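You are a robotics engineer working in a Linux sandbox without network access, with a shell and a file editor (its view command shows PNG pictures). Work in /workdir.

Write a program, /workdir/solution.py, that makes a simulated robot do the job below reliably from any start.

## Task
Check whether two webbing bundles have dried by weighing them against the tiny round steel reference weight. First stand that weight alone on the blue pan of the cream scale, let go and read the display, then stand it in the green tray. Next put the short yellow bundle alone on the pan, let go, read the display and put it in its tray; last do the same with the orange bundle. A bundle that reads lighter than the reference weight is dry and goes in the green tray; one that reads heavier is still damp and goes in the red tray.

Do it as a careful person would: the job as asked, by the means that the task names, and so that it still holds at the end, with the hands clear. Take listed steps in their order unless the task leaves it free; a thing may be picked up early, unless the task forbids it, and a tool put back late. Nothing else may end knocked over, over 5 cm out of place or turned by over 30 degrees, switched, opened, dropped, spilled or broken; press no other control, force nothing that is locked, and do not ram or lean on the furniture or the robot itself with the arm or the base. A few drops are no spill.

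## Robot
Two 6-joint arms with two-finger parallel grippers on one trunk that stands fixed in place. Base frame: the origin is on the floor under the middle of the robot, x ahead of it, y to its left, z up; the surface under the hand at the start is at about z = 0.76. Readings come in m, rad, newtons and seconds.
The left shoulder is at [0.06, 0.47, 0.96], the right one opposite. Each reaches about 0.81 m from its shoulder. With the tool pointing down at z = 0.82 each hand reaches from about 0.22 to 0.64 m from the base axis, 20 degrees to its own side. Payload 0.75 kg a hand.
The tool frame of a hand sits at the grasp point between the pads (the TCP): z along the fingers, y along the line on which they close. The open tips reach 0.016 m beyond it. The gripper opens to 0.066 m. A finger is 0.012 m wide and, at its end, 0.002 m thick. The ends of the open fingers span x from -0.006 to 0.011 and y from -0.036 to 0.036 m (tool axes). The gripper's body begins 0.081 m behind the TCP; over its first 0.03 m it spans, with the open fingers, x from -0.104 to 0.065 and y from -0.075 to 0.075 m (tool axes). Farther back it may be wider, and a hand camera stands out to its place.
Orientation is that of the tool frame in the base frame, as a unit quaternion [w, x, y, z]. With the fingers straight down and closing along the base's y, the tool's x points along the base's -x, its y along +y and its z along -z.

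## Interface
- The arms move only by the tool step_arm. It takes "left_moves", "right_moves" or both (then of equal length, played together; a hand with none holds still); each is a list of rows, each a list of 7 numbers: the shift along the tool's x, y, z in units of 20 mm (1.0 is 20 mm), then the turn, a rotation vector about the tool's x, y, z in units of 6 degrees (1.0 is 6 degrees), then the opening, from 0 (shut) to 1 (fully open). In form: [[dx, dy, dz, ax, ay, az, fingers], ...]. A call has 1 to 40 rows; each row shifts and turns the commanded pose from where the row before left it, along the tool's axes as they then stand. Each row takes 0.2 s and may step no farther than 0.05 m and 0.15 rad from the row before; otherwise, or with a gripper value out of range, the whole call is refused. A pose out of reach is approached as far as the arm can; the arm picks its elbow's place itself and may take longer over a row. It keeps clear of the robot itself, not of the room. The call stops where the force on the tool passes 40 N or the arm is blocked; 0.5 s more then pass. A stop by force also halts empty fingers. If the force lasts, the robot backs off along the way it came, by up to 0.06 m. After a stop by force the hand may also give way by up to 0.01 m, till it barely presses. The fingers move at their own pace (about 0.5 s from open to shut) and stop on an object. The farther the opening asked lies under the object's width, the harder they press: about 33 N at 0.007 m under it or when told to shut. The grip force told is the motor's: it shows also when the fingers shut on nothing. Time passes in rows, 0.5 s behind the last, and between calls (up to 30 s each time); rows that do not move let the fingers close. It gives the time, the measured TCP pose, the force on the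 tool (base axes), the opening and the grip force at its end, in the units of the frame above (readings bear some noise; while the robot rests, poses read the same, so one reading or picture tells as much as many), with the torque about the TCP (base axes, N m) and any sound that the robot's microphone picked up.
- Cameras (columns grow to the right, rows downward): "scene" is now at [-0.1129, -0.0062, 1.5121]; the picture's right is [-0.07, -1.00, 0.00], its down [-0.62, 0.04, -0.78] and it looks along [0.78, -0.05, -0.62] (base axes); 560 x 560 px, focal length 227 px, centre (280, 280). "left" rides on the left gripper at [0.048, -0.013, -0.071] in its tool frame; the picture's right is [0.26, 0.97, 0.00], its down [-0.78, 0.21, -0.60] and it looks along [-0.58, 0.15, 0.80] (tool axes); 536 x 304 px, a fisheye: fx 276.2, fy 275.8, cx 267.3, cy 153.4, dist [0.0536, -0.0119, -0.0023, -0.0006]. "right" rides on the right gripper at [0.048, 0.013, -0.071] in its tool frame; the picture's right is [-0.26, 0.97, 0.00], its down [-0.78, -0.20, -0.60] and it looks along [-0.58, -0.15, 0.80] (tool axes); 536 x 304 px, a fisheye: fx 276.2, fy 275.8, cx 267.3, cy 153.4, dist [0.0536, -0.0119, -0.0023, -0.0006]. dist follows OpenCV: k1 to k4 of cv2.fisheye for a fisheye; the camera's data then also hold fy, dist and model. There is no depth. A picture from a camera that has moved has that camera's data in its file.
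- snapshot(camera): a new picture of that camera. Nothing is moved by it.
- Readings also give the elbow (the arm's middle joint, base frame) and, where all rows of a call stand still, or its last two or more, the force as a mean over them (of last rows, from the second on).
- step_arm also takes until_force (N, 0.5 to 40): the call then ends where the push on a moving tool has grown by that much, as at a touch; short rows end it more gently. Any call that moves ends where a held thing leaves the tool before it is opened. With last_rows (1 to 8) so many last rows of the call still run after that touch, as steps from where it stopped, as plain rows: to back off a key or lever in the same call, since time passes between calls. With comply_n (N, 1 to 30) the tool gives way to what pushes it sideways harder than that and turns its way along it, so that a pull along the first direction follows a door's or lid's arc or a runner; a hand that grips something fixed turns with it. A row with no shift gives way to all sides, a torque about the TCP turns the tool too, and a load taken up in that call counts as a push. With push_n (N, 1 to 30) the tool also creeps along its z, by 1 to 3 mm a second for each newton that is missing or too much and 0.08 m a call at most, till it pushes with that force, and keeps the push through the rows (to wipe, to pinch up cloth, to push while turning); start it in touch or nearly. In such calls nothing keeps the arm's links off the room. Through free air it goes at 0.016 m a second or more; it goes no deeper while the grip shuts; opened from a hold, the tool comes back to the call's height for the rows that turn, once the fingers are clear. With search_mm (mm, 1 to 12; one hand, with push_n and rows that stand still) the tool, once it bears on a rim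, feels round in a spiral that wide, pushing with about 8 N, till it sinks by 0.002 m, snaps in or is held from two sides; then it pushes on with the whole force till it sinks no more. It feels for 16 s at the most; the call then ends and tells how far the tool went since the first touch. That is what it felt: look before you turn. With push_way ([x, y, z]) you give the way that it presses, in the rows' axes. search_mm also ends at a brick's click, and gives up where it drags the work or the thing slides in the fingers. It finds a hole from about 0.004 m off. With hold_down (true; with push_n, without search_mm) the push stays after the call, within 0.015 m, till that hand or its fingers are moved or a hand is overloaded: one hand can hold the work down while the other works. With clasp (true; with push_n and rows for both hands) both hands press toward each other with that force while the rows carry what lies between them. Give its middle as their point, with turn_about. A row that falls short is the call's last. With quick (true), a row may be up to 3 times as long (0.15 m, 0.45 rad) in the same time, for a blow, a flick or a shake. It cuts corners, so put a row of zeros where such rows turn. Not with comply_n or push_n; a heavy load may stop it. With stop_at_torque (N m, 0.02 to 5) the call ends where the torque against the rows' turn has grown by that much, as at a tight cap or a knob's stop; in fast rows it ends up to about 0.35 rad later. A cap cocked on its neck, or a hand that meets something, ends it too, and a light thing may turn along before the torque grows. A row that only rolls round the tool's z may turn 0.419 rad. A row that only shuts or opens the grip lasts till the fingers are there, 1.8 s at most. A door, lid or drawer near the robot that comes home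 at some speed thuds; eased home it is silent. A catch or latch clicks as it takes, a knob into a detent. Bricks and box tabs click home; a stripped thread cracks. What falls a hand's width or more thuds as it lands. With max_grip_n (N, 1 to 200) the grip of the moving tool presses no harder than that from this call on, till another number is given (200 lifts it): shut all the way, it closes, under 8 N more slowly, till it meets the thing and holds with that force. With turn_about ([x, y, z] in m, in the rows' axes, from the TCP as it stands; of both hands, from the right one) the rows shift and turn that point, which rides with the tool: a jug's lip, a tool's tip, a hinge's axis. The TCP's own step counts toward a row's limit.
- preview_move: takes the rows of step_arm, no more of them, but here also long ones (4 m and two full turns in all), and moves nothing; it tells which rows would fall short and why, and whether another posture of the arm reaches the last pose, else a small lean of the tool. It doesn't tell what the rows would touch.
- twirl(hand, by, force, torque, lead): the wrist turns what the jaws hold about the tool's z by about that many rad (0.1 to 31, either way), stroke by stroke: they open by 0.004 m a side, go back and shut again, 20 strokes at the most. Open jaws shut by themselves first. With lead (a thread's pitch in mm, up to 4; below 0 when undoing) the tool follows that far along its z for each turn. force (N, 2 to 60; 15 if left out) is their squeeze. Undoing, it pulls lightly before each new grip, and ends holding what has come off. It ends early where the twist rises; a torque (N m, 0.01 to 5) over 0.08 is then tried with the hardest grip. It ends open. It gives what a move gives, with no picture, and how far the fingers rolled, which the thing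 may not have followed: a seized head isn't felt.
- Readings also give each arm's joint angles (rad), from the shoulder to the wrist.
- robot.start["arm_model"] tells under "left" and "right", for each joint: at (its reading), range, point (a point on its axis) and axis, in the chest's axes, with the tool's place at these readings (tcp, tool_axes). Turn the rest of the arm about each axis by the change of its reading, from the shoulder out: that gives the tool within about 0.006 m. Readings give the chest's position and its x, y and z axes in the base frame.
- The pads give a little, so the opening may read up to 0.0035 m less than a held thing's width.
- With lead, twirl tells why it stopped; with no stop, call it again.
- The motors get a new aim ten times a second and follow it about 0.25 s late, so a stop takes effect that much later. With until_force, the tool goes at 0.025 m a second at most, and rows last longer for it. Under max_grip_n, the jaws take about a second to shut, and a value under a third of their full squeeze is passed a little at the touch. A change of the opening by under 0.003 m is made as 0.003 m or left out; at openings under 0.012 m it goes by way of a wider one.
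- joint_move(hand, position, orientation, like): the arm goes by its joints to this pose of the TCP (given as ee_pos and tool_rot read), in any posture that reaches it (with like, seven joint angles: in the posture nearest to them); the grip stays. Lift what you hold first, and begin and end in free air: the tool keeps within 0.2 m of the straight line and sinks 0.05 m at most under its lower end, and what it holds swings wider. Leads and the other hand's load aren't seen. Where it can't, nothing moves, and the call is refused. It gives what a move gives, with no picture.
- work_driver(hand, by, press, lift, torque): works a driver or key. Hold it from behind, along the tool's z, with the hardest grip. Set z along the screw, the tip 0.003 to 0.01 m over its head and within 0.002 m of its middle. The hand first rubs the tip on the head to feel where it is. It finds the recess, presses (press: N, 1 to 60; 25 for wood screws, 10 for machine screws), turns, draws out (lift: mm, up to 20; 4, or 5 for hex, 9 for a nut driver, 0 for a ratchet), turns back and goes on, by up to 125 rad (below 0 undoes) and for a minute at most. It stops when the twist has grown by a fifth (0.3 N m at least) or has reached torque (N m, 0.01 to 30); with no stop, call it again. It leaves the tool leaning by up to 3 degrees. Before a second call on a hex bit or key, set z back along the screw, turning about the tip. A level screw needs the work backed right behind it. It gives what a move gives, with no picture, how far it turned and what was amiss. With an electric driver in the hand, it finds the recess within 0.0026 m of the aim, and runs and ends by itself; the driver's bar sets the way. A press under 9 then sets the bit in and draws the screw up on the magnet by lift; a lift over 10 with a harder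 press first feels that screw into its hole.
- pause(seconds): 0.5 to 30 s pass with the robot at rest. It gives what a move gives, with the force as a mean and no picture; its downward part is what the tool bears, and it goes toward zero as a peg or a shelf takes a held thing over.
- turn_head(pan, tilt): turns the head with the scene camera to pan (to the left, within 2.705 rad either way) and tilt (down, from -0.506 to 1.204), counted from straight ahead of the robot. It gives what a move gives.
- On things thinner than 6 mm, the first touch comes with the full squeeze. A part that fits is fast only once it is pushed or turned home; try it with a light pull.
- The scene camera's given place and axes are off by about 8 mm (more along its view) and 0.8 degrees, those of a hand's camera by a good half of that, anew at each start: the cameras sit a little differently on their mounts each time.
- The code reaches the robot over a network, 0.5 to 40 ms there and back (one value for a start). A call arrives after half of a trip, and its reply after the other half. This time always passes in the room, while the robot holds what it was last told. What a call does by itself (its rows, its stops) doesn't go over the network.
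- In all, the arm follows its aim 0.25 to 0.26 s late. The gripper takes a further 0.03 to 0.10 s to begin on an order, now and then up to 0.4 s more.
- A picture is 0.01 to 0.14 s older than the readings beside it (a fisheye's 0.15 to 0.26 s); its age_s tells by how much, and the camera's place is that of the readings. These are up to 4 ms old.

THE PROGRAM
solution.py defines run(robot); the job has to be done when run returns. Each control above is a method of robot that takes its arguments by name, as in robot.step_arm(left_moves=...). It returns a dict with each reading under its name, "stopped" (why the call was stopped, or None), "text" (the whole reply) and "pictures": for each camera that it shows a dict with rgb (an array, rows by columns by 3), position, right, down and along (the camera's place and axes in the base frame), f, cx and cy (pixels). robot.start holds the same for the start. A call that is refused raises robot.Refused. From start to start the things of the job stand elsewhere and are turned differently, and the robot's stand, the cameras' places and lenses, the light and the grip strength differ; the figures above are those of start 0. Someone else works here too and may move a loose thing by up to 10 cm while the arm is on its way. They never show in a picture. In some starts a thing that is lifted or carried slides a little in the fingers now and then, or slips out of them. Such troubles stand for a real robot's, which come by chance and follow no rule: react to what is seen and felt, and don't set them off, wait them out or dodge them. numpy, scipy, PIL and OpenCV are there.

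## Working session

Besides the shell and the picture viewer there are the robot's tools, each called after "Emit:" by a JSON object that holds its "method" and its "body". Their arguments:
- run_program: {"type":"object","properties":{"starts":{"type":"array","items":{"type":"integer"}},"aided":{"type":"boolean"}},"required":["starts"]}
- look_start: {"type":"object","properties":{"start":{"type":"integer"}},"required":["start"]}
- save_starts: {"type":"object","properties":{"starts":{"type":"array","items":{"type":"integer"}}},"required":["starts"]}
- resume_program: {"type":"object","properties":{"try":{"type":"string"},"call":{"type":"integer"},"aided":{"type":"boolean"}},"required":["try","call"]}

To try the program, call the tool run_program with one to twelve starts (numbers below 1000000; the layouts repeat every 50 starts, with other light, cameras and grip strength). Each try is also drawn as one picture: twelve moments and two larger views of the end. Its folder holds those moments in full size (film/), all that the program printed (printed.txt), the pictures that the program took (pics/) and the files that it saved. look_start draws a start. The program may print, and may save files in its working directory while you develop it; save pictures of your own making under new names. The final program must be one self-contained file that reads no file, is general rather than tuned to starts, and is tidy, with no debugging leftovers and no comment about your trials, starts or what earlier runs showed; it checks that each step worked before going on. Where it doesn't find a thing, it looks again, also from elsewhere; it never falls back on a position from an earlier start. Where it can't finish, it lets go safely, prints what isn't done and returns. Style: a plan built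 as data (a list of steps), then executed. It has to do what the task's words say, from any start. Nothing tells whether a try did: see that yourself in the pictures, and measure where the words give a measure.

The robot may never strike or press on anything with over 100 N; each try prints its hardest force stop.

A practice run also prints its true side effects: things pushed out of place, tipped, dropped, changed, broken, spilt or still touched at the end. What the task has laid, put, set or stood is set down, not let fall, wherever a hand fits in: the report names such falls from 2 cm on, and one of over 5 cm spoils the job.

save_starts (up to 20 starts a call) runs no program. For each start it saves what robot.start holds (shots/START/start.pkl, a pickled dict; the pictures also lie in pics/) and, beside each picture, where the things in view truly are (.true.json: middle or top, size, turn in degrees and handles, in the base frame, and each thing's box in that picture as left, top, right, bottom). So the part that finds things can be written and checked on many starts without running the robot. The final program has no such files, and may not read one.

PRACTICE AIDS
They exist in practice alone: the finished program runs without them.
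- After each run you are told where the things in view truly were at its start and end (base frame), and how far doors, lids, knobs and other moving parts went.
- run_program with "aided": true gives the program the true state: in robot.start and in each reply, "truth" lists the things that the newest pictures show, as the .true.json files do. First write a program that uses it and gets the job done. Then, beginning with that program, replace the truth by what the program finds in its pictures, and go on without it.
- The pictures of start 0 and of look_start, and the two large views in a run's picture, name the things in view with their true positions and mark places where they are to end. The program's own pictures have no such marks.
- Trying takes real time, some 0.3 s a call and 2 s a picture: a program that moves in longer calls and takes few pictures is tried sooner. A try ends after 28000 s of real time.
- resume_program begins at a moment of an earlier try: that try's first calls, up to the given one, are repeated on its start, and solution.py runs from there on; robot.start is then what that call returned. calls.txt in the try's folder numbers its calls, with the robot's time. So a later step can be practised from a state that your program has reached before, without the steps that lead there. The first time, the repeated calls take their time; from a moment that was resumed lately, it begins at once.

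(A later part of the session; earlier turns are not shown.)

```bash
cd /workdir; cat -n src/f_*.py; cat src/g_*.py
```

```text
     1	
     2	
     3	# ------------------------------------------------------------------ choosing grips, spots and viewpoints
     4	# Choices are ranked by a cost: under 1 is easy, 4 is tight, and above HOPELESS is not tried.
     5	
     6	DETOUR, HOPELESS = 4.0, 25.0
     7	HAND_BODY = np.vstack([box_edges(*block, 0.02) for block in HAND_BLOCKS])
     8	
     9	
    10	class Aim(NamedTuple):
    11	    """Where and how a thing is to be set down."""
    12	    place: str
    13	    takers: tuple = ()  # hands of which one has to reach it there
    14	    on_side: bool = False
    15	
    16	
    17	class Grip(NamedTuple):
    18	    hand: str
    19	    tool: np.ndarray  # in the thing's frame
    20	    opening: float
    21	    gap: float  # between each open finger and the thing
    22	    aim: Aim
    23	    cost: float
    24	
    25	
    26	def both_fingers(opening):
    27	    """Points along the edges of both fingers, in the tool frame; the opening may be an array."""
    28	    finger = finger_points(0.0, 1) + np.multiply.outer(opening / 2, [[0, 1, 0]])
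    29	    return np.concatenate([finger, finger * [1, -1, 1]], -2)
    30	
    31	
    32	def hand_points(opening):
    33	    return np.vstack([both_fingers(opening), HAND_BODY])
    34	
    35	
    36	def raised(frames, lift):
    37	    return shift(z=lift) @ frames
    38	
    39	
    40	def within_reach(hand, tools):
    41	    """Tool frames, drawn toward the shoulder where the arm would be stretched out."""
    42	    wrists = tools[..., :3, 3] - WRIST_TO_TCP * tools[..., :3, 2] - SHOULDER[hand]
    43	    excess = np.maximum(np.linalg.norm(wrists, axis=-1, keepdims=True) - LONGEST_REACH, 0)
    44	    return shift(*np.moveaxis(-excess * unit(wrists), -1, 0)) @ tools
    45	
    46	
    47	def hand_for(belief, position):
    48	    return "left" if position[1] > belief.pose("scale")[1, 3] else "right"
    49	
    50	
    51	def strain(hand, tools):
    52	    """How hard it is for an arm to hold the tool a little above these frames."""
    53	    joints = joints_for(hand, raised(tools, 0.04))
    54	    return ((np.abs(joints - np.clip(joints, *JOINT_EASE)) / JOINT_GIVE) ** 4).sum(-1) + 0.05 * joints[..., 5] ** 2
    55	
    56	
    57	def crowding(gap, wanted):
    58	    return 4 * (np.maximum(wanted - gap, 0) / wanted) ** 2 + 1500 * np.maximum(0.001 - gap, 0)
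    59	
    60	
    61	class Room:
    62	    """Everything that stands on the table, as boxes to keep clear of. With a spot, all beyond a tray's wall is solid."""
    63	
    64	    def __init__(self, belief, without=(), spot=None):
    65	        boxes = [(shift(z=TABLE_Z), np.r_[low, 0], np.r_[high, CLUTTER_HEIGHT])
    66	                 for low, high in belief.clutter if "clutter" not in without]
    67	        if "table" not in without:
    68	            boxes.append((shift(0.8, 0, TABLE_Z - 0.1), *bounds(np.array([1.1, 2.0, 0.1]))))
    69	        for name in SIZE:
    70	            if name in without or not belief.knows(name) or belief.holder[name]:
    71	                continue
    72	            low, high = bounds(SIZE[name])
    73	            if name in TRAYS and (spot is None or belief.covers(name, spot)):
    74	                beyond = [0.0, 0.0, 0.0] if spot is None else [0.05, 0.05, 0.0]
    75	                for wall in np.eye(3, dtype=bool)[:2]:
    76	                    boxes.append((belief.pose(name), low - beyond, np.where(wall, low + TRAY_WALL, high)))
    77	                    boxes.append((belief.pose(name), np.where(wall, high - TRAY_WALL, low), high + beyond))
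    78	            else:
    79	                boxes.append((belief.pose(name), low, high))
    80	        self.boxes = [(inverse(pose @ shift(*(low + high) / 2)), (high - low) / 2) for pose, low, high in boxes]
    81	
    82	    def gap(self, points, enough=0.06):
    83	        """Least distance of each set of points from the boxes; negative inside one."""
    84	        least = np.full(points.shape[:-2], enough)
    85	        flat = points.reshape(-1, 3)
    86	        extent = grid(*zip(flat.min(0, initial=9), flat.max(0, initial=-9)))
    87	        for into, half in self.boxes:
    88	            corners = placed(into, extent)
    89	            if np.all(corners.min(0) < half + enough) and np.all(corners.max(0) > -half - enough):
    90	                beyond = np.abs(placed(into, points)) - half
    91	                distance = np.linalg.norm(np.maximum(beyond, 0), axis=-1) + np.minimum(beyond.max(-1), 0)
    92	                least = np.minimum(least, distance.min(-1))
    93	        return least
    94	
    95	
    96	class Surroundings:
    97	    """What a hand has to keep clear of at a thing. Only its fingers may come close to the surface under that."""
    98	
    99	    def __init__(self, belief, name, spot):
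   100	        self.for_body = Room(belief, (name,))
   101	        self.for_fingers = Room(belief, (name, "table") + ("scale",) * int(belief.covers("scale", spot)), spot)
   102	
   103	    def gap(self, tools, opening):
   104	        return np.minimum(self.for_body.gap(placed(tools, HAND_BODY)),
   105	                          self.for_fingers.gap(placed(tools, both_fingers(opening))))
   106	
   107	
   108	def grip_shapes(name, toppled=False):
   109	    """Ways to hold a thing: tool frames in its frame, openings, gaps and what each costs by itself.
   110	
   111	    Those that differ only by a turn that leaves the thing the same are given once.
   112	    """
   113	    _, width, height = SIZE[name]
   114	    if toppled:
   115	        options, height = grid(np.radians(np.arange(-40, 41, 5)), [0.0], [0.002], [0.007, 0.014], [0, np.pi]), width
   116	    elif name == "weight":
   117	        options = grid(np.radians([0, 10, 20, 27, 34, 42]), [0.0], [0.0], [0.009, 0.016], [0.0])
   118	    else:
   119	        options = grid(np.radians(np.arange(-20, 41, 10)), np.radians(span(18, 4.5)), span(0.04, 0.01),
   120	                       [0.004, 0.007, 0.012] if width < 0.05 else [0.012], [0.0])
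   121	    tilt, roll, offset, gap, heading = options.T
   122	    across = width * np.cos(roll) + (height - 0.004) * np.abs(np.sin(roll))
   123	    opening = np.minimum(across + 2 * gap, FULL_OPENING)
   124	    gap = (opening - across) / 2
   125	    rolled = shift(offset, 0, min(height / 2, 0.015)) @ turn("x", roll)
   126	    leaning = pointing(heading, tilt) @ shift(*-PINCH)
   127	    lowest_tip = placed(rolled @ leaning, both_fingers(opening))[..., 2].min(-1)
   128	    tip_height = 0.002 if toppled else 0.006 if name == "weight" else 0.007 - 0.012 * np.abs(roll)
   129	    tools = rolled @ shift(z=(tip_height - lowest_tip) / np.cos(roll)) @ leaning
   130	    cost = ((offset * width / 0.0014) ** 2 + (roll / 0.25) ** 2 + (roll / 0.27) ** 6 + 0.4 * (tilt / 0.6) ** 2
   131	            + 1.5 * (0.003 / np.maximum(gap, 1e-4)) ** 2)
   132	    return inverse(TOPPLED if toppled else UPRIGHT) @ tools, opening, gap, cost
   133	
   134	
   135	def taking_strain(name, poses, aim):
   136	    """How hard it will be for the best of the takers to grip a thing at these poses with a well-slanted hand."""
   137	    tools, _, _, cost = grip_shapes(name, aim.on_side)
   138	    slant = tools[:, 2, 2]
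   139	    if aim.on_side:
   140	        tools = tools[slant < -0.55]
   141	    else:
   142	        tools = np.concatenate(turn("z", [[0], [np.pi]]) @ tools[(slant > -0.9) & (cost < cost.min() + 0.6)])
   143	    return np.min([strain(hand, poses @ tool) for hand in aim.takers for tool in tools], axis=0)
   144	
   145	
   146	def floor_of(belief, place):
   147	    """Frame and half size of the surface that takes things at a place."""
   148	    if place == "scale":
   149	        return belief.pose(place) @ shift(*PAN_MIDDLE), PAN_HALF - 0.015
   150	    if place == "bench":
   151	        tray = min((belief.pose(name)[:2, 3] for name in TRAYS), key=lambda middle: middle[1])
   152	        return shift(*(tray + SPARE_MIDDLE), TABLE_Z), SPARE_HALF
   153	    return belief.pose(place) @ shift(z=TRAY_FLOOR), SIZE[place][:2] / 2 - TRAY_WALL
   154	
   155	
   156	class Landing:
   157	    """The spots at which a thing can be set down on the scale's pan, in a tray or on the spare stretch of bench."""
   158	
   159	    def __init__(self, belief, name, aim):
   160	        floor, half = floor_of(belief, aim.place)
   161	        x, y, yaw = grid(span(half[0], 0.015), span(half[1], 0.015), np.arange(24) * np.pi / 12).T
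   162	        spots = shift(x, y) @ turn("z", yaw) @ (TOPPLED if aim.on_side else UPRIGHT)
   163	        edge = (half - np.abs(placed(spots, box_corners(*SIZE[name]))[..., :2])).min((1, 2))
   164	        cost = crowding(edge, 0.07 if aim.on_side else 0.025 if aim.place in TRAYS else 0.03)
   165	        if aim.place in TRAYS and name != LOADS[-1]:
   166	            cost += (1.5 if name == "weight" else 0.4) * np.maximum(1 - np.abs(y) / 0.07, 0) ** 2
   167	        self.spots, self.cost = spots[edge > 0.004], cost[edge > 0.004]
   168	        self.poses, self.around = floor @ self.spots, Surroundings(belief, name, floor[:3, 3])
   169	        others = Room(belief, without=(name, "table") + (() if aim.place == "bench" else ("clutter", "scale") + TRAYS))
   170	        self.cost += crowding(others.gap(placed(self.poses, EDGES[name])), 0.06 if aim.takers else 0.03)
   171	        if aim.takers:
   172	            self.cost += taking_strain(name, self.poses, aim)
   173	
   174	    def best(self, hand, tool, opening, to_beat=np.inf):
   175	        """Cost and frame (over the place's floor) of the best spot for a thing held with this tool frame."""
   176	        tools = self.poses @ tool
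   177	        cost = self.cost + strain(hand, tools)
   178	        order, found = np.argsort(cost), None
   179	        for batch in np.array_split(order, len(order) // 100 + 1):
   180	            if cost[batch[0]] >= to_beat:
   181	                break
   182	            total = cost[batch] + crowding(self.around.gap(tools[batch], opening), 0.028)
   183	            if total.min() < to_beat:
   184	                to_beat, found = total.min(), self.spots[batch[np.argmin(total)]]
   185	        return (np.inf, None) if found is None else (to_beat, found)
   186	
   187	
   188	def ways_to(belief, name, place):
   189	    """Aims that bring a thing to a place, or to where it is easier to take, with what the detour costs."""
   190	    taker = (hand_for(belief, belief.pose(place)[:3, 3]),) if place in TRAYS else HANDS
   191	    aims = {Aim(place): 0.0}
   192	    if place in TRAYS:
   193	        aims[Aim("scale", taker)] = DETOUR
   194	    if belief.toppled(name):
   195	        aims.update({Aim(spare, HANDS, on_side=True): 1.5 * DETOUR for spare in ("bench", "scale")})
   196	    else:
   197	        aims[Aim("bench", HANDS)] = 1.2 * DETOUR
   198	    return aims
   199	
   200	
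   201	def best_grip(belief, name, aims, failed=()):
   202	    """The grip that serves best both to take a thing and to land it, or None.
   203	
   204	    Each aim comes with a cost of its own. Grips count for less if they are like tool frames that have failed.
   205	    """
   206	    pose, toppled = belief.pose(name), belief.toppled(name)
   207	    around = Surroundings(belief, name, pose[:3, 3])
   208	    shapes, opening, gap, own_cost = grip_shapes(name, toppled)
   209	    headings = turn("z", np.linspace(0, 2 * np.pi, 1 if toppled else 24 if name == "weight" else 2, endpoint=False))
   210	    tools = pose @ headings[:, None] @ shapes
   211	    crowded = np.array([crowding(around.gap(row, opening), 0.016) for row in tools])
   212	    doubted = sum(2.5 * np.exp(-(((tools - tool) / [0.22, 0.22, 0.22, 0.025]) ** 2).sum((2, 3))) for tool in failed)
   213	    costs = {hand: own_cost + crowded + doubted + strain(hand, tools) for hand in HANDS}
   214	    choices = sorted((cost, hand, k) for hand in HANDS for k, cost in enumerate(costs[hand].min(0)))
   215	    least, best = HOPELESS, None
   216	    for aim, detour in aims.items():
   217	        if choices[0][0] + detour >= least:
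   218	            continue
   219	        landing = Landing(belief, name, aim)
   220	        for taking, hand, k in choices:
   221	            if taking + detour + landing.cost.min() >= least:
   222	                break
   223	            cost, spot = landing.best(hand, shapes[k], opening[k], least - taking - detour)
   224	            if spot is not None:
   225	                least = taking + detour + cost
   226	                best = Grip(hand, headings[np.argmin(costs[hand][:, k])] @ shapes[k], opening[k], gap[k], aim, least)
   227	    return best
   228	
   229	
   230	def viewpoints(belief, hand, name, target, gaze, like):
   231	    """Tool frames that show a target just above the fingertips: the one most like a given frame, then other ones."""
   232	    heading, tilt = grid(np.arange(24) * np.pi / 12, np.radians([-10, 0, 10, 20, 30])).T
   233	    mount, axes = belief.pose(hand + " camera"), pointing(heading, tilt)
   234	    sight = placed(mount @ turn("x", gaze[1]), np.linspace([0, 0, 0], [0, 0, gaze[0]], 25))
   235	    tools = shift(*(target - placed(axes, sight)[:, -1]).T) @ axes
   236	    cost = (strain(hand, raised(tools, -0.04)) + 0.5 * ((joints_for(hand, tools) - joints_for(hand, like)) ** 2).sum(1)
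   237	            + 2 * (tilt - 0.1) ** 2
   238	            + crowding(Room(belief).gap(placed(tools, hand_points(FULL_OPENING))), 0.04)
   239	            + crowding(Room(belief, without=(name, "table")).gap(placed(tools, sight[:-4])), 0.02))
   240	    while cost.min() < HOPELESS:
   241	        best = np.argmin(cost)
   242	        yield tools[best]
   243	        cost += 30 * (np.cos(heading - heading[best]) > 0.8)


# ------------------------------------------------------------------ moving an arm

class Arm:
    """One arm, steered joint by joint so that each joint's friction can be allowed for. All angles are as read."""

    def __init__(self, robot, hand):
        self.robot, self.hand = robot, hand
        self.lag, self.fingers = JOINT_LAG.copy(), FULL_OPENING
        self._note(robot.start)
        self.command = self.joints

    def _note(self, reply):
        axes = Rotation.from_quat(np.roll(reply[self.hand + "_tool_rot"], -1)).as_matrix()
        self.tool = frame(reply[self.hand + "_ee_pos"], axes)
        self.joints, self.opening = joints_for(self.hand, self.tool), reply[self.hand + "_opening"]

    def lead(self, joints, way=0.0):
        """How far the command has to lie off these joint angles, for joints that go backward (-1) to forward (1)."""
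        wrist = (forward(self.hand, joints) @ shift(z=-WRIST_TO_TCP))[:3, 3] - SHOULDER[self.hand]
        backward, onward = self.lag + LAG_BY_REACH * (np.hypot(*wrist[:2]) - USUAL_REACH)
        return ((1 - way) * backward + (1 + way) * onward) / 2

    def jump(self, tool):
        """Go to a pose by the robot's own joint move, after which the command is known exactly."""
        orientation = np.roll(Rotation.from_matrix(tool[:3, :3]).as_quat(), 1)
        self._note(self.robot.joint_move(hand=self.hand, position=tool[:3, 3].tolist(), orientation=orientation.tolist()))
        self.command = joints_for(self.hand, tool)

    def _rows_needed(self, a, b, speed):
        step = step_between(forward(self.hand, a), forward(self.hand, b))
        return int(max(np.linalg.norm(step[:3]) / speed, np.abs(b - a).max() / (4 * speed),
                       np.linalg.norm(step[3:]) / (4 * speed))) + 1

    def _send(self, commands, still=2):
        """Play joint commands as rows. Gives the reason if the arm stopped short."""
        path = [self.command]
        for command in commands:
            path += list(np.linspace(path[-1], command, self._rows_needed(path[-1], command, 0.033) + 1)[1:])
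        tools = forward(self.hand, np.array(path + path[-1:] * still))
        units = np.repeat([0.02, np.radians(6)], 3)
        rows = [[*(step_between(a, b) / units).tolist(), float(self.fingers / FULL_OPENING)]
                for a, b in zip(tools, tools[1:])]
        for first in range(0, len(rows), 40):
            reply = self.robot.step_arm(**{self.hand + "_moves": rows[first:first + 40]})
            self._note(reply)
            stopped = reply["stopped"] or ("out of reach" if "out of reach" in reply["text"] else None)
            if stopped:
                self.command = self.joints
                return stopped
        self.command = path[-1]
        return None

    def follow(self, corners, speed, free=True):
        """Move through joint postures, each joint led by its lag. In free air the lags are learnt on the way."""
        commands, lead, way = [], self.command - corners[0], np.zeros(6)
        for a, b in zip(corners, corners[1:]):
            way = np.clip((b - a) / 0.001, -1, 1)
            if np.abs(self.lead(a, way) - lead).max() > 0.008:
                commands.append(a + self.lead(a, 0.85 * way))
            lead = self.lead(b, way)
            commands += list(np.linspace(a + self.lead(a, way), b + lead, self._rows_needed(a, b, speed) + 1)[1:])
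        stopped = self._send(commands)
        short = corners[-1] - self.joints
        if free and not stopped and np.abs(short).max() < 0.02:
            self.lag += 0.6 * short * np.array([way == -1, way == 1])
            self.lag = np.sort(np.clip(self.lag, JOINT_LAG - 0.018, JOINT_LAG + 0.018), axis=0)
        return stopped

    def relax(self):
        """Stay in place and stop pushing."""
        return self._send([self.joints + self.lead(self.joints)], still=1)

    def set_fingers(self, opening):
        self.fingers = opening
        return self._send([], still=6)
```

```bash
cd /workdir; cat src/h_*.py
```

```text
# ------------------------------------------------------------------ the job

class Setback(Exception):
    """Something went amiss that another attempt may put right."""


class Unfinished(Exception):
    """A step cannot be done."""


class Job:
    def __init__(self, robot):
        self.robot, self.belief = robot, Belief()
        self.arms = {hand: Arm(robot, hand) for hand in HANDS}
        self.hand, self.parked = "right", set()
        self.grams, self.homes = {}, {}
        self.held, self.grip = None, None
        self.failed, self.detours = [], Counter()
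        for hand, arm in self.arms.items():
            mount = inverse(arm.tool) @ Picture(hand, robot.start["pictures"][hand]).given_pose
            self.belief.reset(hand + " camera", mount, [0.004, 0.004, 0.005, 0.006, 0.006, 0.006])

    # ---- steps of the plan

    def survey(self):
        """Find the scale, the trays and the things, and learn how the hand cameras sit."""
        for hand, arm in self.arms.items():
            arm.jump(shift(*PARKED[hand]) @ pointing(0, 0))
            self.parked.add(hand)
        for picture in self.overviews():
            if not self.belief.knows("scale"):
                self.belief = find_scale(self.belief, picture) or self.belief
            for name in TRAYS + BUNDLES:
                self.belief = see_box(self.belief, picture, name) or self.belief
            if all(self.belief.knows(name) for name in ("scale",) + TRAYS):
                self.belief.clutter = find_clutter(self.belief, picture)
                break
        else:
            raise Unfinished("the scale or a tray is not to be seen")
        for hand in HANDS:
            self.attempt(self.study_fingers, hand)

    def put(self, name, place):
        """Stand or lay a thing on the scale or in a tray, and see that it stays there."""
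        self.detours.clear()
        for _ in range(6):
            self.attempt(self.carry, name, place, times=8)
            self.attempt(self.confirm, name, place)
            if self.rests(name, place):
                self.homes[name] = place
                return print(f"{name}: set down, {place}")
        raise Unfinished(f"{name} does not stay in its place")

    def read(self, name):
        for _ in range(2):
            self.grams[name] = self.attempt(self.read_scale)
            if self.grams[name]:
                return print(f"{name}: reads {self.grams[name]} g")
            self.put(name, "scale")
        raise Unfinished("the display shows no steady weight")

    def sort(self, name):
        if self.grams[name] == self.grams["weight"]:
            raise Unfinished(f"{name} reads the same as the reference weight")
        self.put(name, "green" if self.grams[name] < self.grams["weight"] else "red")

    def finish(self):
        """See that everything is still in its tray, and take the hands away."""
        self.attempt(self.find_trays)
        for name in reversed(LOADS):
            self.attempt(self.find, name)
            if not self.rests(name, self.homes[name]):
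                self.put(name, self.homes[name])
        self.attempt(self.park)

    def give_up(self):
        """Set down what is held, on the scale or else right where it is, and take the hands away."""
        try:
            if self.held:
                self.attempt(self.land, Aim("scale"), times=2)
        except Unfinished:
            if self.held:
                self.attempt(self.lay_down, 0.4, times=2)
        self.attempt(self.park)

    def attempt(self, action, *arguments, times=3):
        for _ in range(times):
            try:
                return action(*arguments)
            except (Setback, self.robot.Refused) as setback:
                reason = str(setback)
                print("setback:", reason)
                self.back_off()
        raise Unfinished(reason)

    # ---- moving

    @property
    def arm(self):
        return self.arms[self.hand]

    @property
    def tool(self):
        """Where the tool at work truly is, as far as is known."""
        return forward(self.hand, self.arm.joints + self.belief.joint_errors(self.hand))

    def use(self, hand):
        if hand != self.hand:
            self.park()
            self.hand = hand

    def park(self):
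        if self.hand not in self.parked:
            self.travel(shift(*PARKED[self.hand]) @ pointing(0, 0))
            self.parked.add(self.hand)

    def postures(self, tools):
        """The joint readings at which the tool truly has these frames."""
        return joints_for(self.hand, within_reach(self.hand, np.array(tools))) - self.belief.joint_errors(self.hand)

    def drive(self, corners, speed, free=True):
        before = self.arm.joints
        self.parked.discard(self.hand)
        stopped = self.arm.follow(corners, speed, free)
        travel = np.abs(self.arm.joints - before)
        self.belief.loosen(self.hand, JOINT_PLAY + JOINT_DRIFT * np.minimum(travel + 0.15 * travel.sum(), 1.2))
        if self.held and self.arm.opening < 0.5 * SIZE[self.held][1]:
            raise Setback(f"{self.let_go(Belief.SHIFTED)} has slipped out of the fingers")
        if stopped:
            raise Setback(f"the {self.hand} arm stopped: {stopped}")

    def move(self, goal, free=True, slack=0.011):
        """Move the tool gently along a straight line; it must not be held up by more than the slack."""
        start = self.tool
        self.drive(np.vstack([self.arm.joints, self.postures(line(start, goal))]), GENTLE, free)
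        if start[2, 3] > goal[2, 3] and self.tool[2, 3] > goal[2, 3] + slack:
            raise Setback(f"the {self.hand} hand met something on its way down")

    def travel(self, goal):
        """Move the tool up, across and down, no higher than it takes to clear everything."""
        start, room, points = self.tool, Room(self.belief), hand_points(FULL_OPENING)
        if self.held:
            points = np.vstack([points, placed(self.belief.pose(self.held), EDGES[self.held])])
        for height in np.arange(min(start[2, 3], goal[2, 3]), 1.2, 0.01):
            ends = np.array([raised(end, max(height - end[2, 3], 0)) for end in (start, goal)])
            across = np.linspace(*joints_for(self.hand, within_reach(self.hand, ends)), 40)
            if room.gap(placed(forward(self.hand, across), points)).min() > (0.042 if self.held else 0.03):
                break
        corners = line(start, ends[0]) + [ends[1]] + line(ends[1], goal)
        self.drive(np.vstack([self.arm.joints, self.postures(corners)]), BRISK)

    def feel_down(self, depth, points, level):
        """Lower the tool in short steps until these points of it rest on a level. Gives how far off that was believed."""
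        start, read = self.tool, self.arm.tool[2, 3]
        steps = self.postures([raised(start, -drop) for drop in np.arange(0, depth, 0.004)])
        for k in range(1, len(steps)):
            self.drive(steps[k - 1:k + 1], GENTLE, free=False)
            if self.arm.tool[2, 3] - (read - 0.004 * k) > 0.0055:
                self.arm.relax()
                return placed(self.tool, points)[:, 2].min() - level
        raise Setback(f"the {self.hand} hand felt no surface under it")

    def back_off(self):
        """Rise out of whatever the hand is in, and take up the command afresh."""
        lift = np.clip(TABLE_Z + 0.16 - self.tool[2, 3], 0.04, 0.08)
        try:
            self.move(raised(self.tool, lift), free=False)
        except (Setback, self.robot.Refused) as setback:
            print("setback:", setback)
        try:
            self.arm.jump(forward(self.hand, self.arm.joints + self.arm.lead(self.arm.joints)))
        except self.robot.Refused as refusal:
            print("setback:", refusal)

    def open_to(self, opening):
        if abs(self.arm.fingers - opening) > 0.001 and self.arm.set_fingers(opening):
            raise Setback("the fingers met something as they moved")

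    # ---- looking

    def snapshot(self, camera):
        data = self.robot.snapshot(camera=camera)["pictures"][camera]
        for name in TRAYS + LOADS:
            self.belief.loosen(name, Belief.SLIDING if name == self.held else Belief.CREEPING)
        return Picture(camera, data, self.arm.joints, self.arm.opening)

    def overviews(self):
        """Pictures of the table from the head, turned a new way for each."""
        for pan, tilt in ((0.0, 0.95), (-0.35, 0.85), (0.35, 0.85)):
            self.park()
            self.robot.turn_head(pan=pan, tilt=tilt)
            self.robot.pause(seconds=0.5)
            yield self.snapshot("scene")

    def look(self, name, search=False, landmarks=TRAYS + BUNDLES):
        """Take a picture with the hand at work and learn from it. Gives the picture if it shows the thing."""
        picture = self.snapshot(self.hand)
        for other in () if self.belief.covers("scale", self.tool[:3, 3]) else landmarks:
            if other != name and self.belief.knows(other) and other != self.held:
                self.belief = see(self.belief, picture, other, search=False) or self.belief
        seen = see(self.belief, picture, name, search)
        self.belief = seen or self.belief
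        return picture if seen else None

    def position(self, name):
        return middle_of(name, self.belief.pose(name))

    def rests(self, name, place):
        return self.belief.covers(place, self.position(name)) and not self.belief.toppled(name)

    def visit(self, name, count, like=None, spot=None):
        """Take the hand at work to one viewpoint of a thing after another; with a spot, to wide views of that."""
        if spot is not None:
            target, gaze = np.r_[spot[:2], self.belief.level(spot) + 0.02], WIDE_GAZE
        elif name == "scale":
            target, gaze = placed(self.belief.pose(name), DISPLAY).mean(0), GAZE[name]
        else:
            target, gaze = self.position(name) + SIZE[name] * [0, 0, 0.1], GAZE.get(name, WIDE_GAZE)
        if like is None:
            like = shift(*target) @ pointing(np.arctan2(*(target - SHOULDER[self.hand])[1::-1]), 0.2)
        for tool in islice(viewpoints(self.belief, self.hand, name, target, gaze, like), count):
            self.travel(tool)
            self.open_to(FULL_OPENING)
            yield tool

    def study_fingers(self, hand):
        """Learn how a hand's camera sits, from its open fingers against the nearer tray."""
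        self.use(hand)
        tray = min(TRAYS, key=lambda name: np.linalg.norm(self.position(name) - SHOULDER[hand]))
        for _ in self.visit(tray, 4):
            picture = self.snapshot(hand)
            studied = see_fingers(self.belief, picture)
            if studied:
                self.belief = see_box(studied, picture, tray) or studied
                return
        raise Setback(f"the {hand} camera does not show its fingers clearly")

    def seen_at_rest(self, name):
        """Look until two pictures running show a thing in the same place."""
        picture = self.look(name, search=True)
        if picture:
            self.belief = see_crates(self.belief, picture)
        for _ in range(5 if picture else 0):
            before = inverse(self.tool) @ self.belief.pose(name)
            self.robot.pause(seconds=0.6)
            if not self.look(name, search=True, landmarks=()):
                break
            now = inverse(self.tool) @ self.belief.pose(name)
            if not has_moved(name, before, now, 0.006 if self.belief.toppled(name) else 0.003):
                return True
        return False

    def inspect(self, name, grip=None):
        """See a thing from close by, where it is believed to be; with a grip, from much the same side."""
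        self.use(grip.hand if grip else hand_for(self.belief, self.position(name)))
        like = self.belief.pose(name) @ grip.tool if grip else None
        return any(self.seen_at_rest(name) for _ in self.visit(name, 2, like))

    def leads(self, name, spots):
        """Spots to search for a thing: those given, those that the head camera suggests, and then the whole bench."""
        yield from spots
        for picture in islice(self.overviews(), 2):
            if name == "weight":
                hints = dark_spots(self.belief, picture)[:1]
            else:
                seen = see_box(self.belief, picture, name)
                hints = [seen.pose(name)[:3, 3]] if seen else []
            spots = spots + hints
            yield from hints
        bench = grid(np.arange(0.35, 0.6, 0.12), np.arange(WORKSPACE[0, 1] + 0.1, WORKSPACE[1, 1], 0.16), [TABLE_Z])
        bench = bench[Room(self.belief, without=tuple(SIZE)).gap(bench[:, None] + [0, 0, 0.02]) > 0]
        yield from sorted(bench, key=lambda spot: np.linalg.norm(spot - (spots[0] if spots else self.tool[:3, 3])))

    def find(self, name, grip=None):
        """See a thing from close by: where it is believed to be, or else wherever a search turns it up."""
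        last = [self.position(name)] if self.belief.knows(name) else []
        if last and self.inspect(name, grip):
            return
        for sides in (1, 2):
            self.belief.forget(name)
            for spot in self.leads(name, last):
                self.use(hand_for(self.belief, spot))
                if any(self.look(name, search=True) for _ in self.visit(name, sides, spot=spot)) and self.inspect(name):
                    return
                self.belief.forget(name)
        raise Unfinished(f"{name} is not to be seen")

    def find_trays(self):
        """See from the head where the trays stand now."""
        missing = set(TRAYS)
        for picture in self.overviews():
            for name in sorted(missing):
                seen = see_box(self.belief, picture, name)
                if seen:
                    self.belief = seen
                    missing.remove(name)
            if not missing:
                return
        raise Setback("a tray is not to be seen")

    def confirm(self, name, place):
        """See how a thing that was set down has come to rest, and that its tray is where it was believed to be."""
        picture = self.look(name)
        if place in TRAYS and not (picture and see_box(self.belief, picture, place, search=False)):
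            self.find_trays()
        if not picture:
            self.find(name)

    def read_scale(self):
        """Read the display, with the hand well off the pan, until two readings running agree."""
        for _ in self.visit("scale", 3):
            before = None
            for _ in range(4):
                self.robot.pause(seconds=1.0)
                picture = self.look("scale", landmarks=())
                grams = read_display(self.belief, picture) if picture else None
                if grams is None:
                    break
                if grams == before:
                    return grams
                before = grams
        return None

    # ---- taking and setting down

    def carry(self, name, place):
        """Bring a thing to a place or, where that is too hard, to where it can be taken afresh."""
        if self.held:
            return self.land(Aim("scale", HANDS, self.grip.aim.on_side))
        self.take(name, place)
        self.land(self.grip.aim)
        self.detours[self.grip.aim] += 1

    def choose_grip(self, name, place):
        aims = {aim: cost * (1 + self.detours[aim]) for aim, cost in ways_to(self.belief, name, place).items()}
        return best_grip(self.belief, name, aims, self.failed)

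    def take(self, name, place):
        if not self.belief.knows(name):
            self.find(name)
        self.find(name, self.choose_grip(name, place))
        self.grip = grip = self.choose_grip(name, place)
        if not grip:
            raise Setback(f"no hand can take {name} from where it lies")
        self.use(grip.hand)
        self.close_in(name, grip)
        self.arm.set_fingers(0.0)
        if abs(self.arm.opening - SIZE[name][1]) > 0.008:
            if self.arm.opening > 0.004:
                self.open_to(grip.opening)
            raise Setback(f"the fingers did not close on {name}")
        self.held, self.failed = name, []
        self.belief.reset(name, inverse(self.tool) @ self.belief.pose(name), Belief.SLIDING, holder=self.hand)
        self.move(raised(self.tool, 0.03))

    def close_in(self, name, grip):
        """Come down on a thing in stages, with a look and a correction at each, until it lies between the fingers."""
        planned, fingers = self.belief.pose(name), both_fingers(grip.opening)
        level = self.belief.level(self.position(name))
        tips = placed(planned @ grip.tool, fingers)[:, 2].reshape(2, -1).min(1)
        top = placed(planned, box_corners(*SIZE[name]))[:, 2].max()
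        hover = top - tips.min() + 0.007

        def goal(lift, back=0.0):
            tool = self.belief.pose(name) @ grip.tool
            return shift(*back * unit(tool[:3, 0] * [1, 1, 0])) @ raised(tool, lift)

        def check(landmarks):
            if not self.look(name, landmarks=landmarks) or has_moved(name, planned, self.belief.pose(name), 0.022):
                raise Setback(f"{name} is not seen where it was")

        self.failed.append(goal(0))
        self.travel(goal(hover + 0.045, 0.025))
        self.open_to(grip.opening)
        check(TRAYS)
        self.move(goal(hover + 0.015))
        for _ in range(4):
            check(())
            miss = step_between(self.tool, goal(self.tool[2, 3] - goal(0)[2, 3]))
            if (self.tool[2, 3] < goal(hover + 0.005)[2, 3] and abs(miss[0]) < 0.004 and abs(miss[5]) < 0.04
                    and abs(miss[1]) < max(0.35 * grip.gap, 0.0012)):
                break
            self.move(goal(hover), slack=0.008)
        by_touch = self.belief.toppled(name) or top - tips.max() < 0.012
        for lift in (hover - 0.016, 0.006 * by_touch):
            self.move(goal(lift), free=False, slack=0.006)
        if by_touch:
            error = self.feel_down(0.03, fingers, level)
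            if error > 0.009:
                raise Setback(f"a finger met something on the way down to {name}")
            self.belief.touched(self.hand, self.arm.joints, self.tool[2, 3] - error)

    def let_go(self, spread):
        """Believe the held thing to rest on whatever lies under it."""
        name, self.held = self.held, None
        self.belief = self.belief.supposing(name, self.tool @ self.belief.pose(name), spread)
        return name

    def land(self, aim):
        """Carry the held thing over a place, lower it until it rests there, and let go."""
        name = self.held
        self.look(name, landmarks=())
        _, spot = Landing(self.belief, name, aim).best(self.hand, inverse(self.belief.pose(name)), self.grip.opening)

        def goal(lift):
            return raised(floor_of(self.belief, aim.place)[0] @ spot @ inverse(self.belief.pose(name)), lift)

        *hovers, near = (0.165, 0.095, 0.02) if aim.place in TRAYS else (0.055, 0.035)
        for lift in hovers:
            self.travel(goal(lift))
            self.look(name, landmarks=TRAYS)
        before = self.belief.pose(name)
        self.move(goal(near))
        if name in BUNDLES and (not self.look(name, landmarks=()) or has_moved(name, before, self.belief.pose(name), 0.015)):
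            raise Setback(f"{name} has shifted in the fingers on its way down")
        self.lay_down(near + 0.035)

    def lay_down(self, depth):
        """Lower the held thing until it rests, then open and rise."""
        name, pose = self.held, self.belief.pose(self.held)
        corners = placed(pose, box_corners(*SIZE[name]))
        error = self.feel_down(depth, corners, self.belief.level(middle_of(name, self.tool @ pose)))
        self.belief.touched(self.hand, self.arm.joints, self.tool[2, 3] - error)
        self.let_go(Belief.SETTLED)
        self.open_to(self.grip.opening)
        self.move(raised(self.tool, SIZE[name][2] + 0.01))


def line(start, goal):
    """Frames along the straight line from one frame to another, without the first."""
    step = step_between(start, goal)
    if np.abs(step).max() < 1e-6:
        return [goal]
    count = int(np.linalg.norm(step[:3]) / 0.03) + 1
    return [start @ nudge(step * k / count) for k in range(1, count + 1)]


def has_moved(name, before, after, tolerance):
    """Whether either end of a thing lies elsewhere."""
    ends = np.array([[0, 0, 0], [0, 0, 1]] if name == "weight" else [[-0.5, 0, 0], [0.5, 0, 0]]) * SIZE[name]
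    return np.linalg.norm(placed(before, ends) - placed(after, ends), axis=1).max() > tolerance


def run(robot):
    job = Job(robot)
    for number, (action, *arguments) in enumerate(PLAN):
        try:
            getattr(job, action)(*arguments)
        except (Unfinished, Setback, robot.Refused) as reason:
            print(f"Stopped: {reason}. Not done:", "; ".join(" ".join(step) for step in PLAN[number:]))
            try:
                job.give_up()
            except Unfinished as reason:
                print(f"The hands could not be taken away: {reason}")
            return
    print("Done:", ", ".join(f"{name} in the {tray} tray" for name, tray in job.homes.items()))
```

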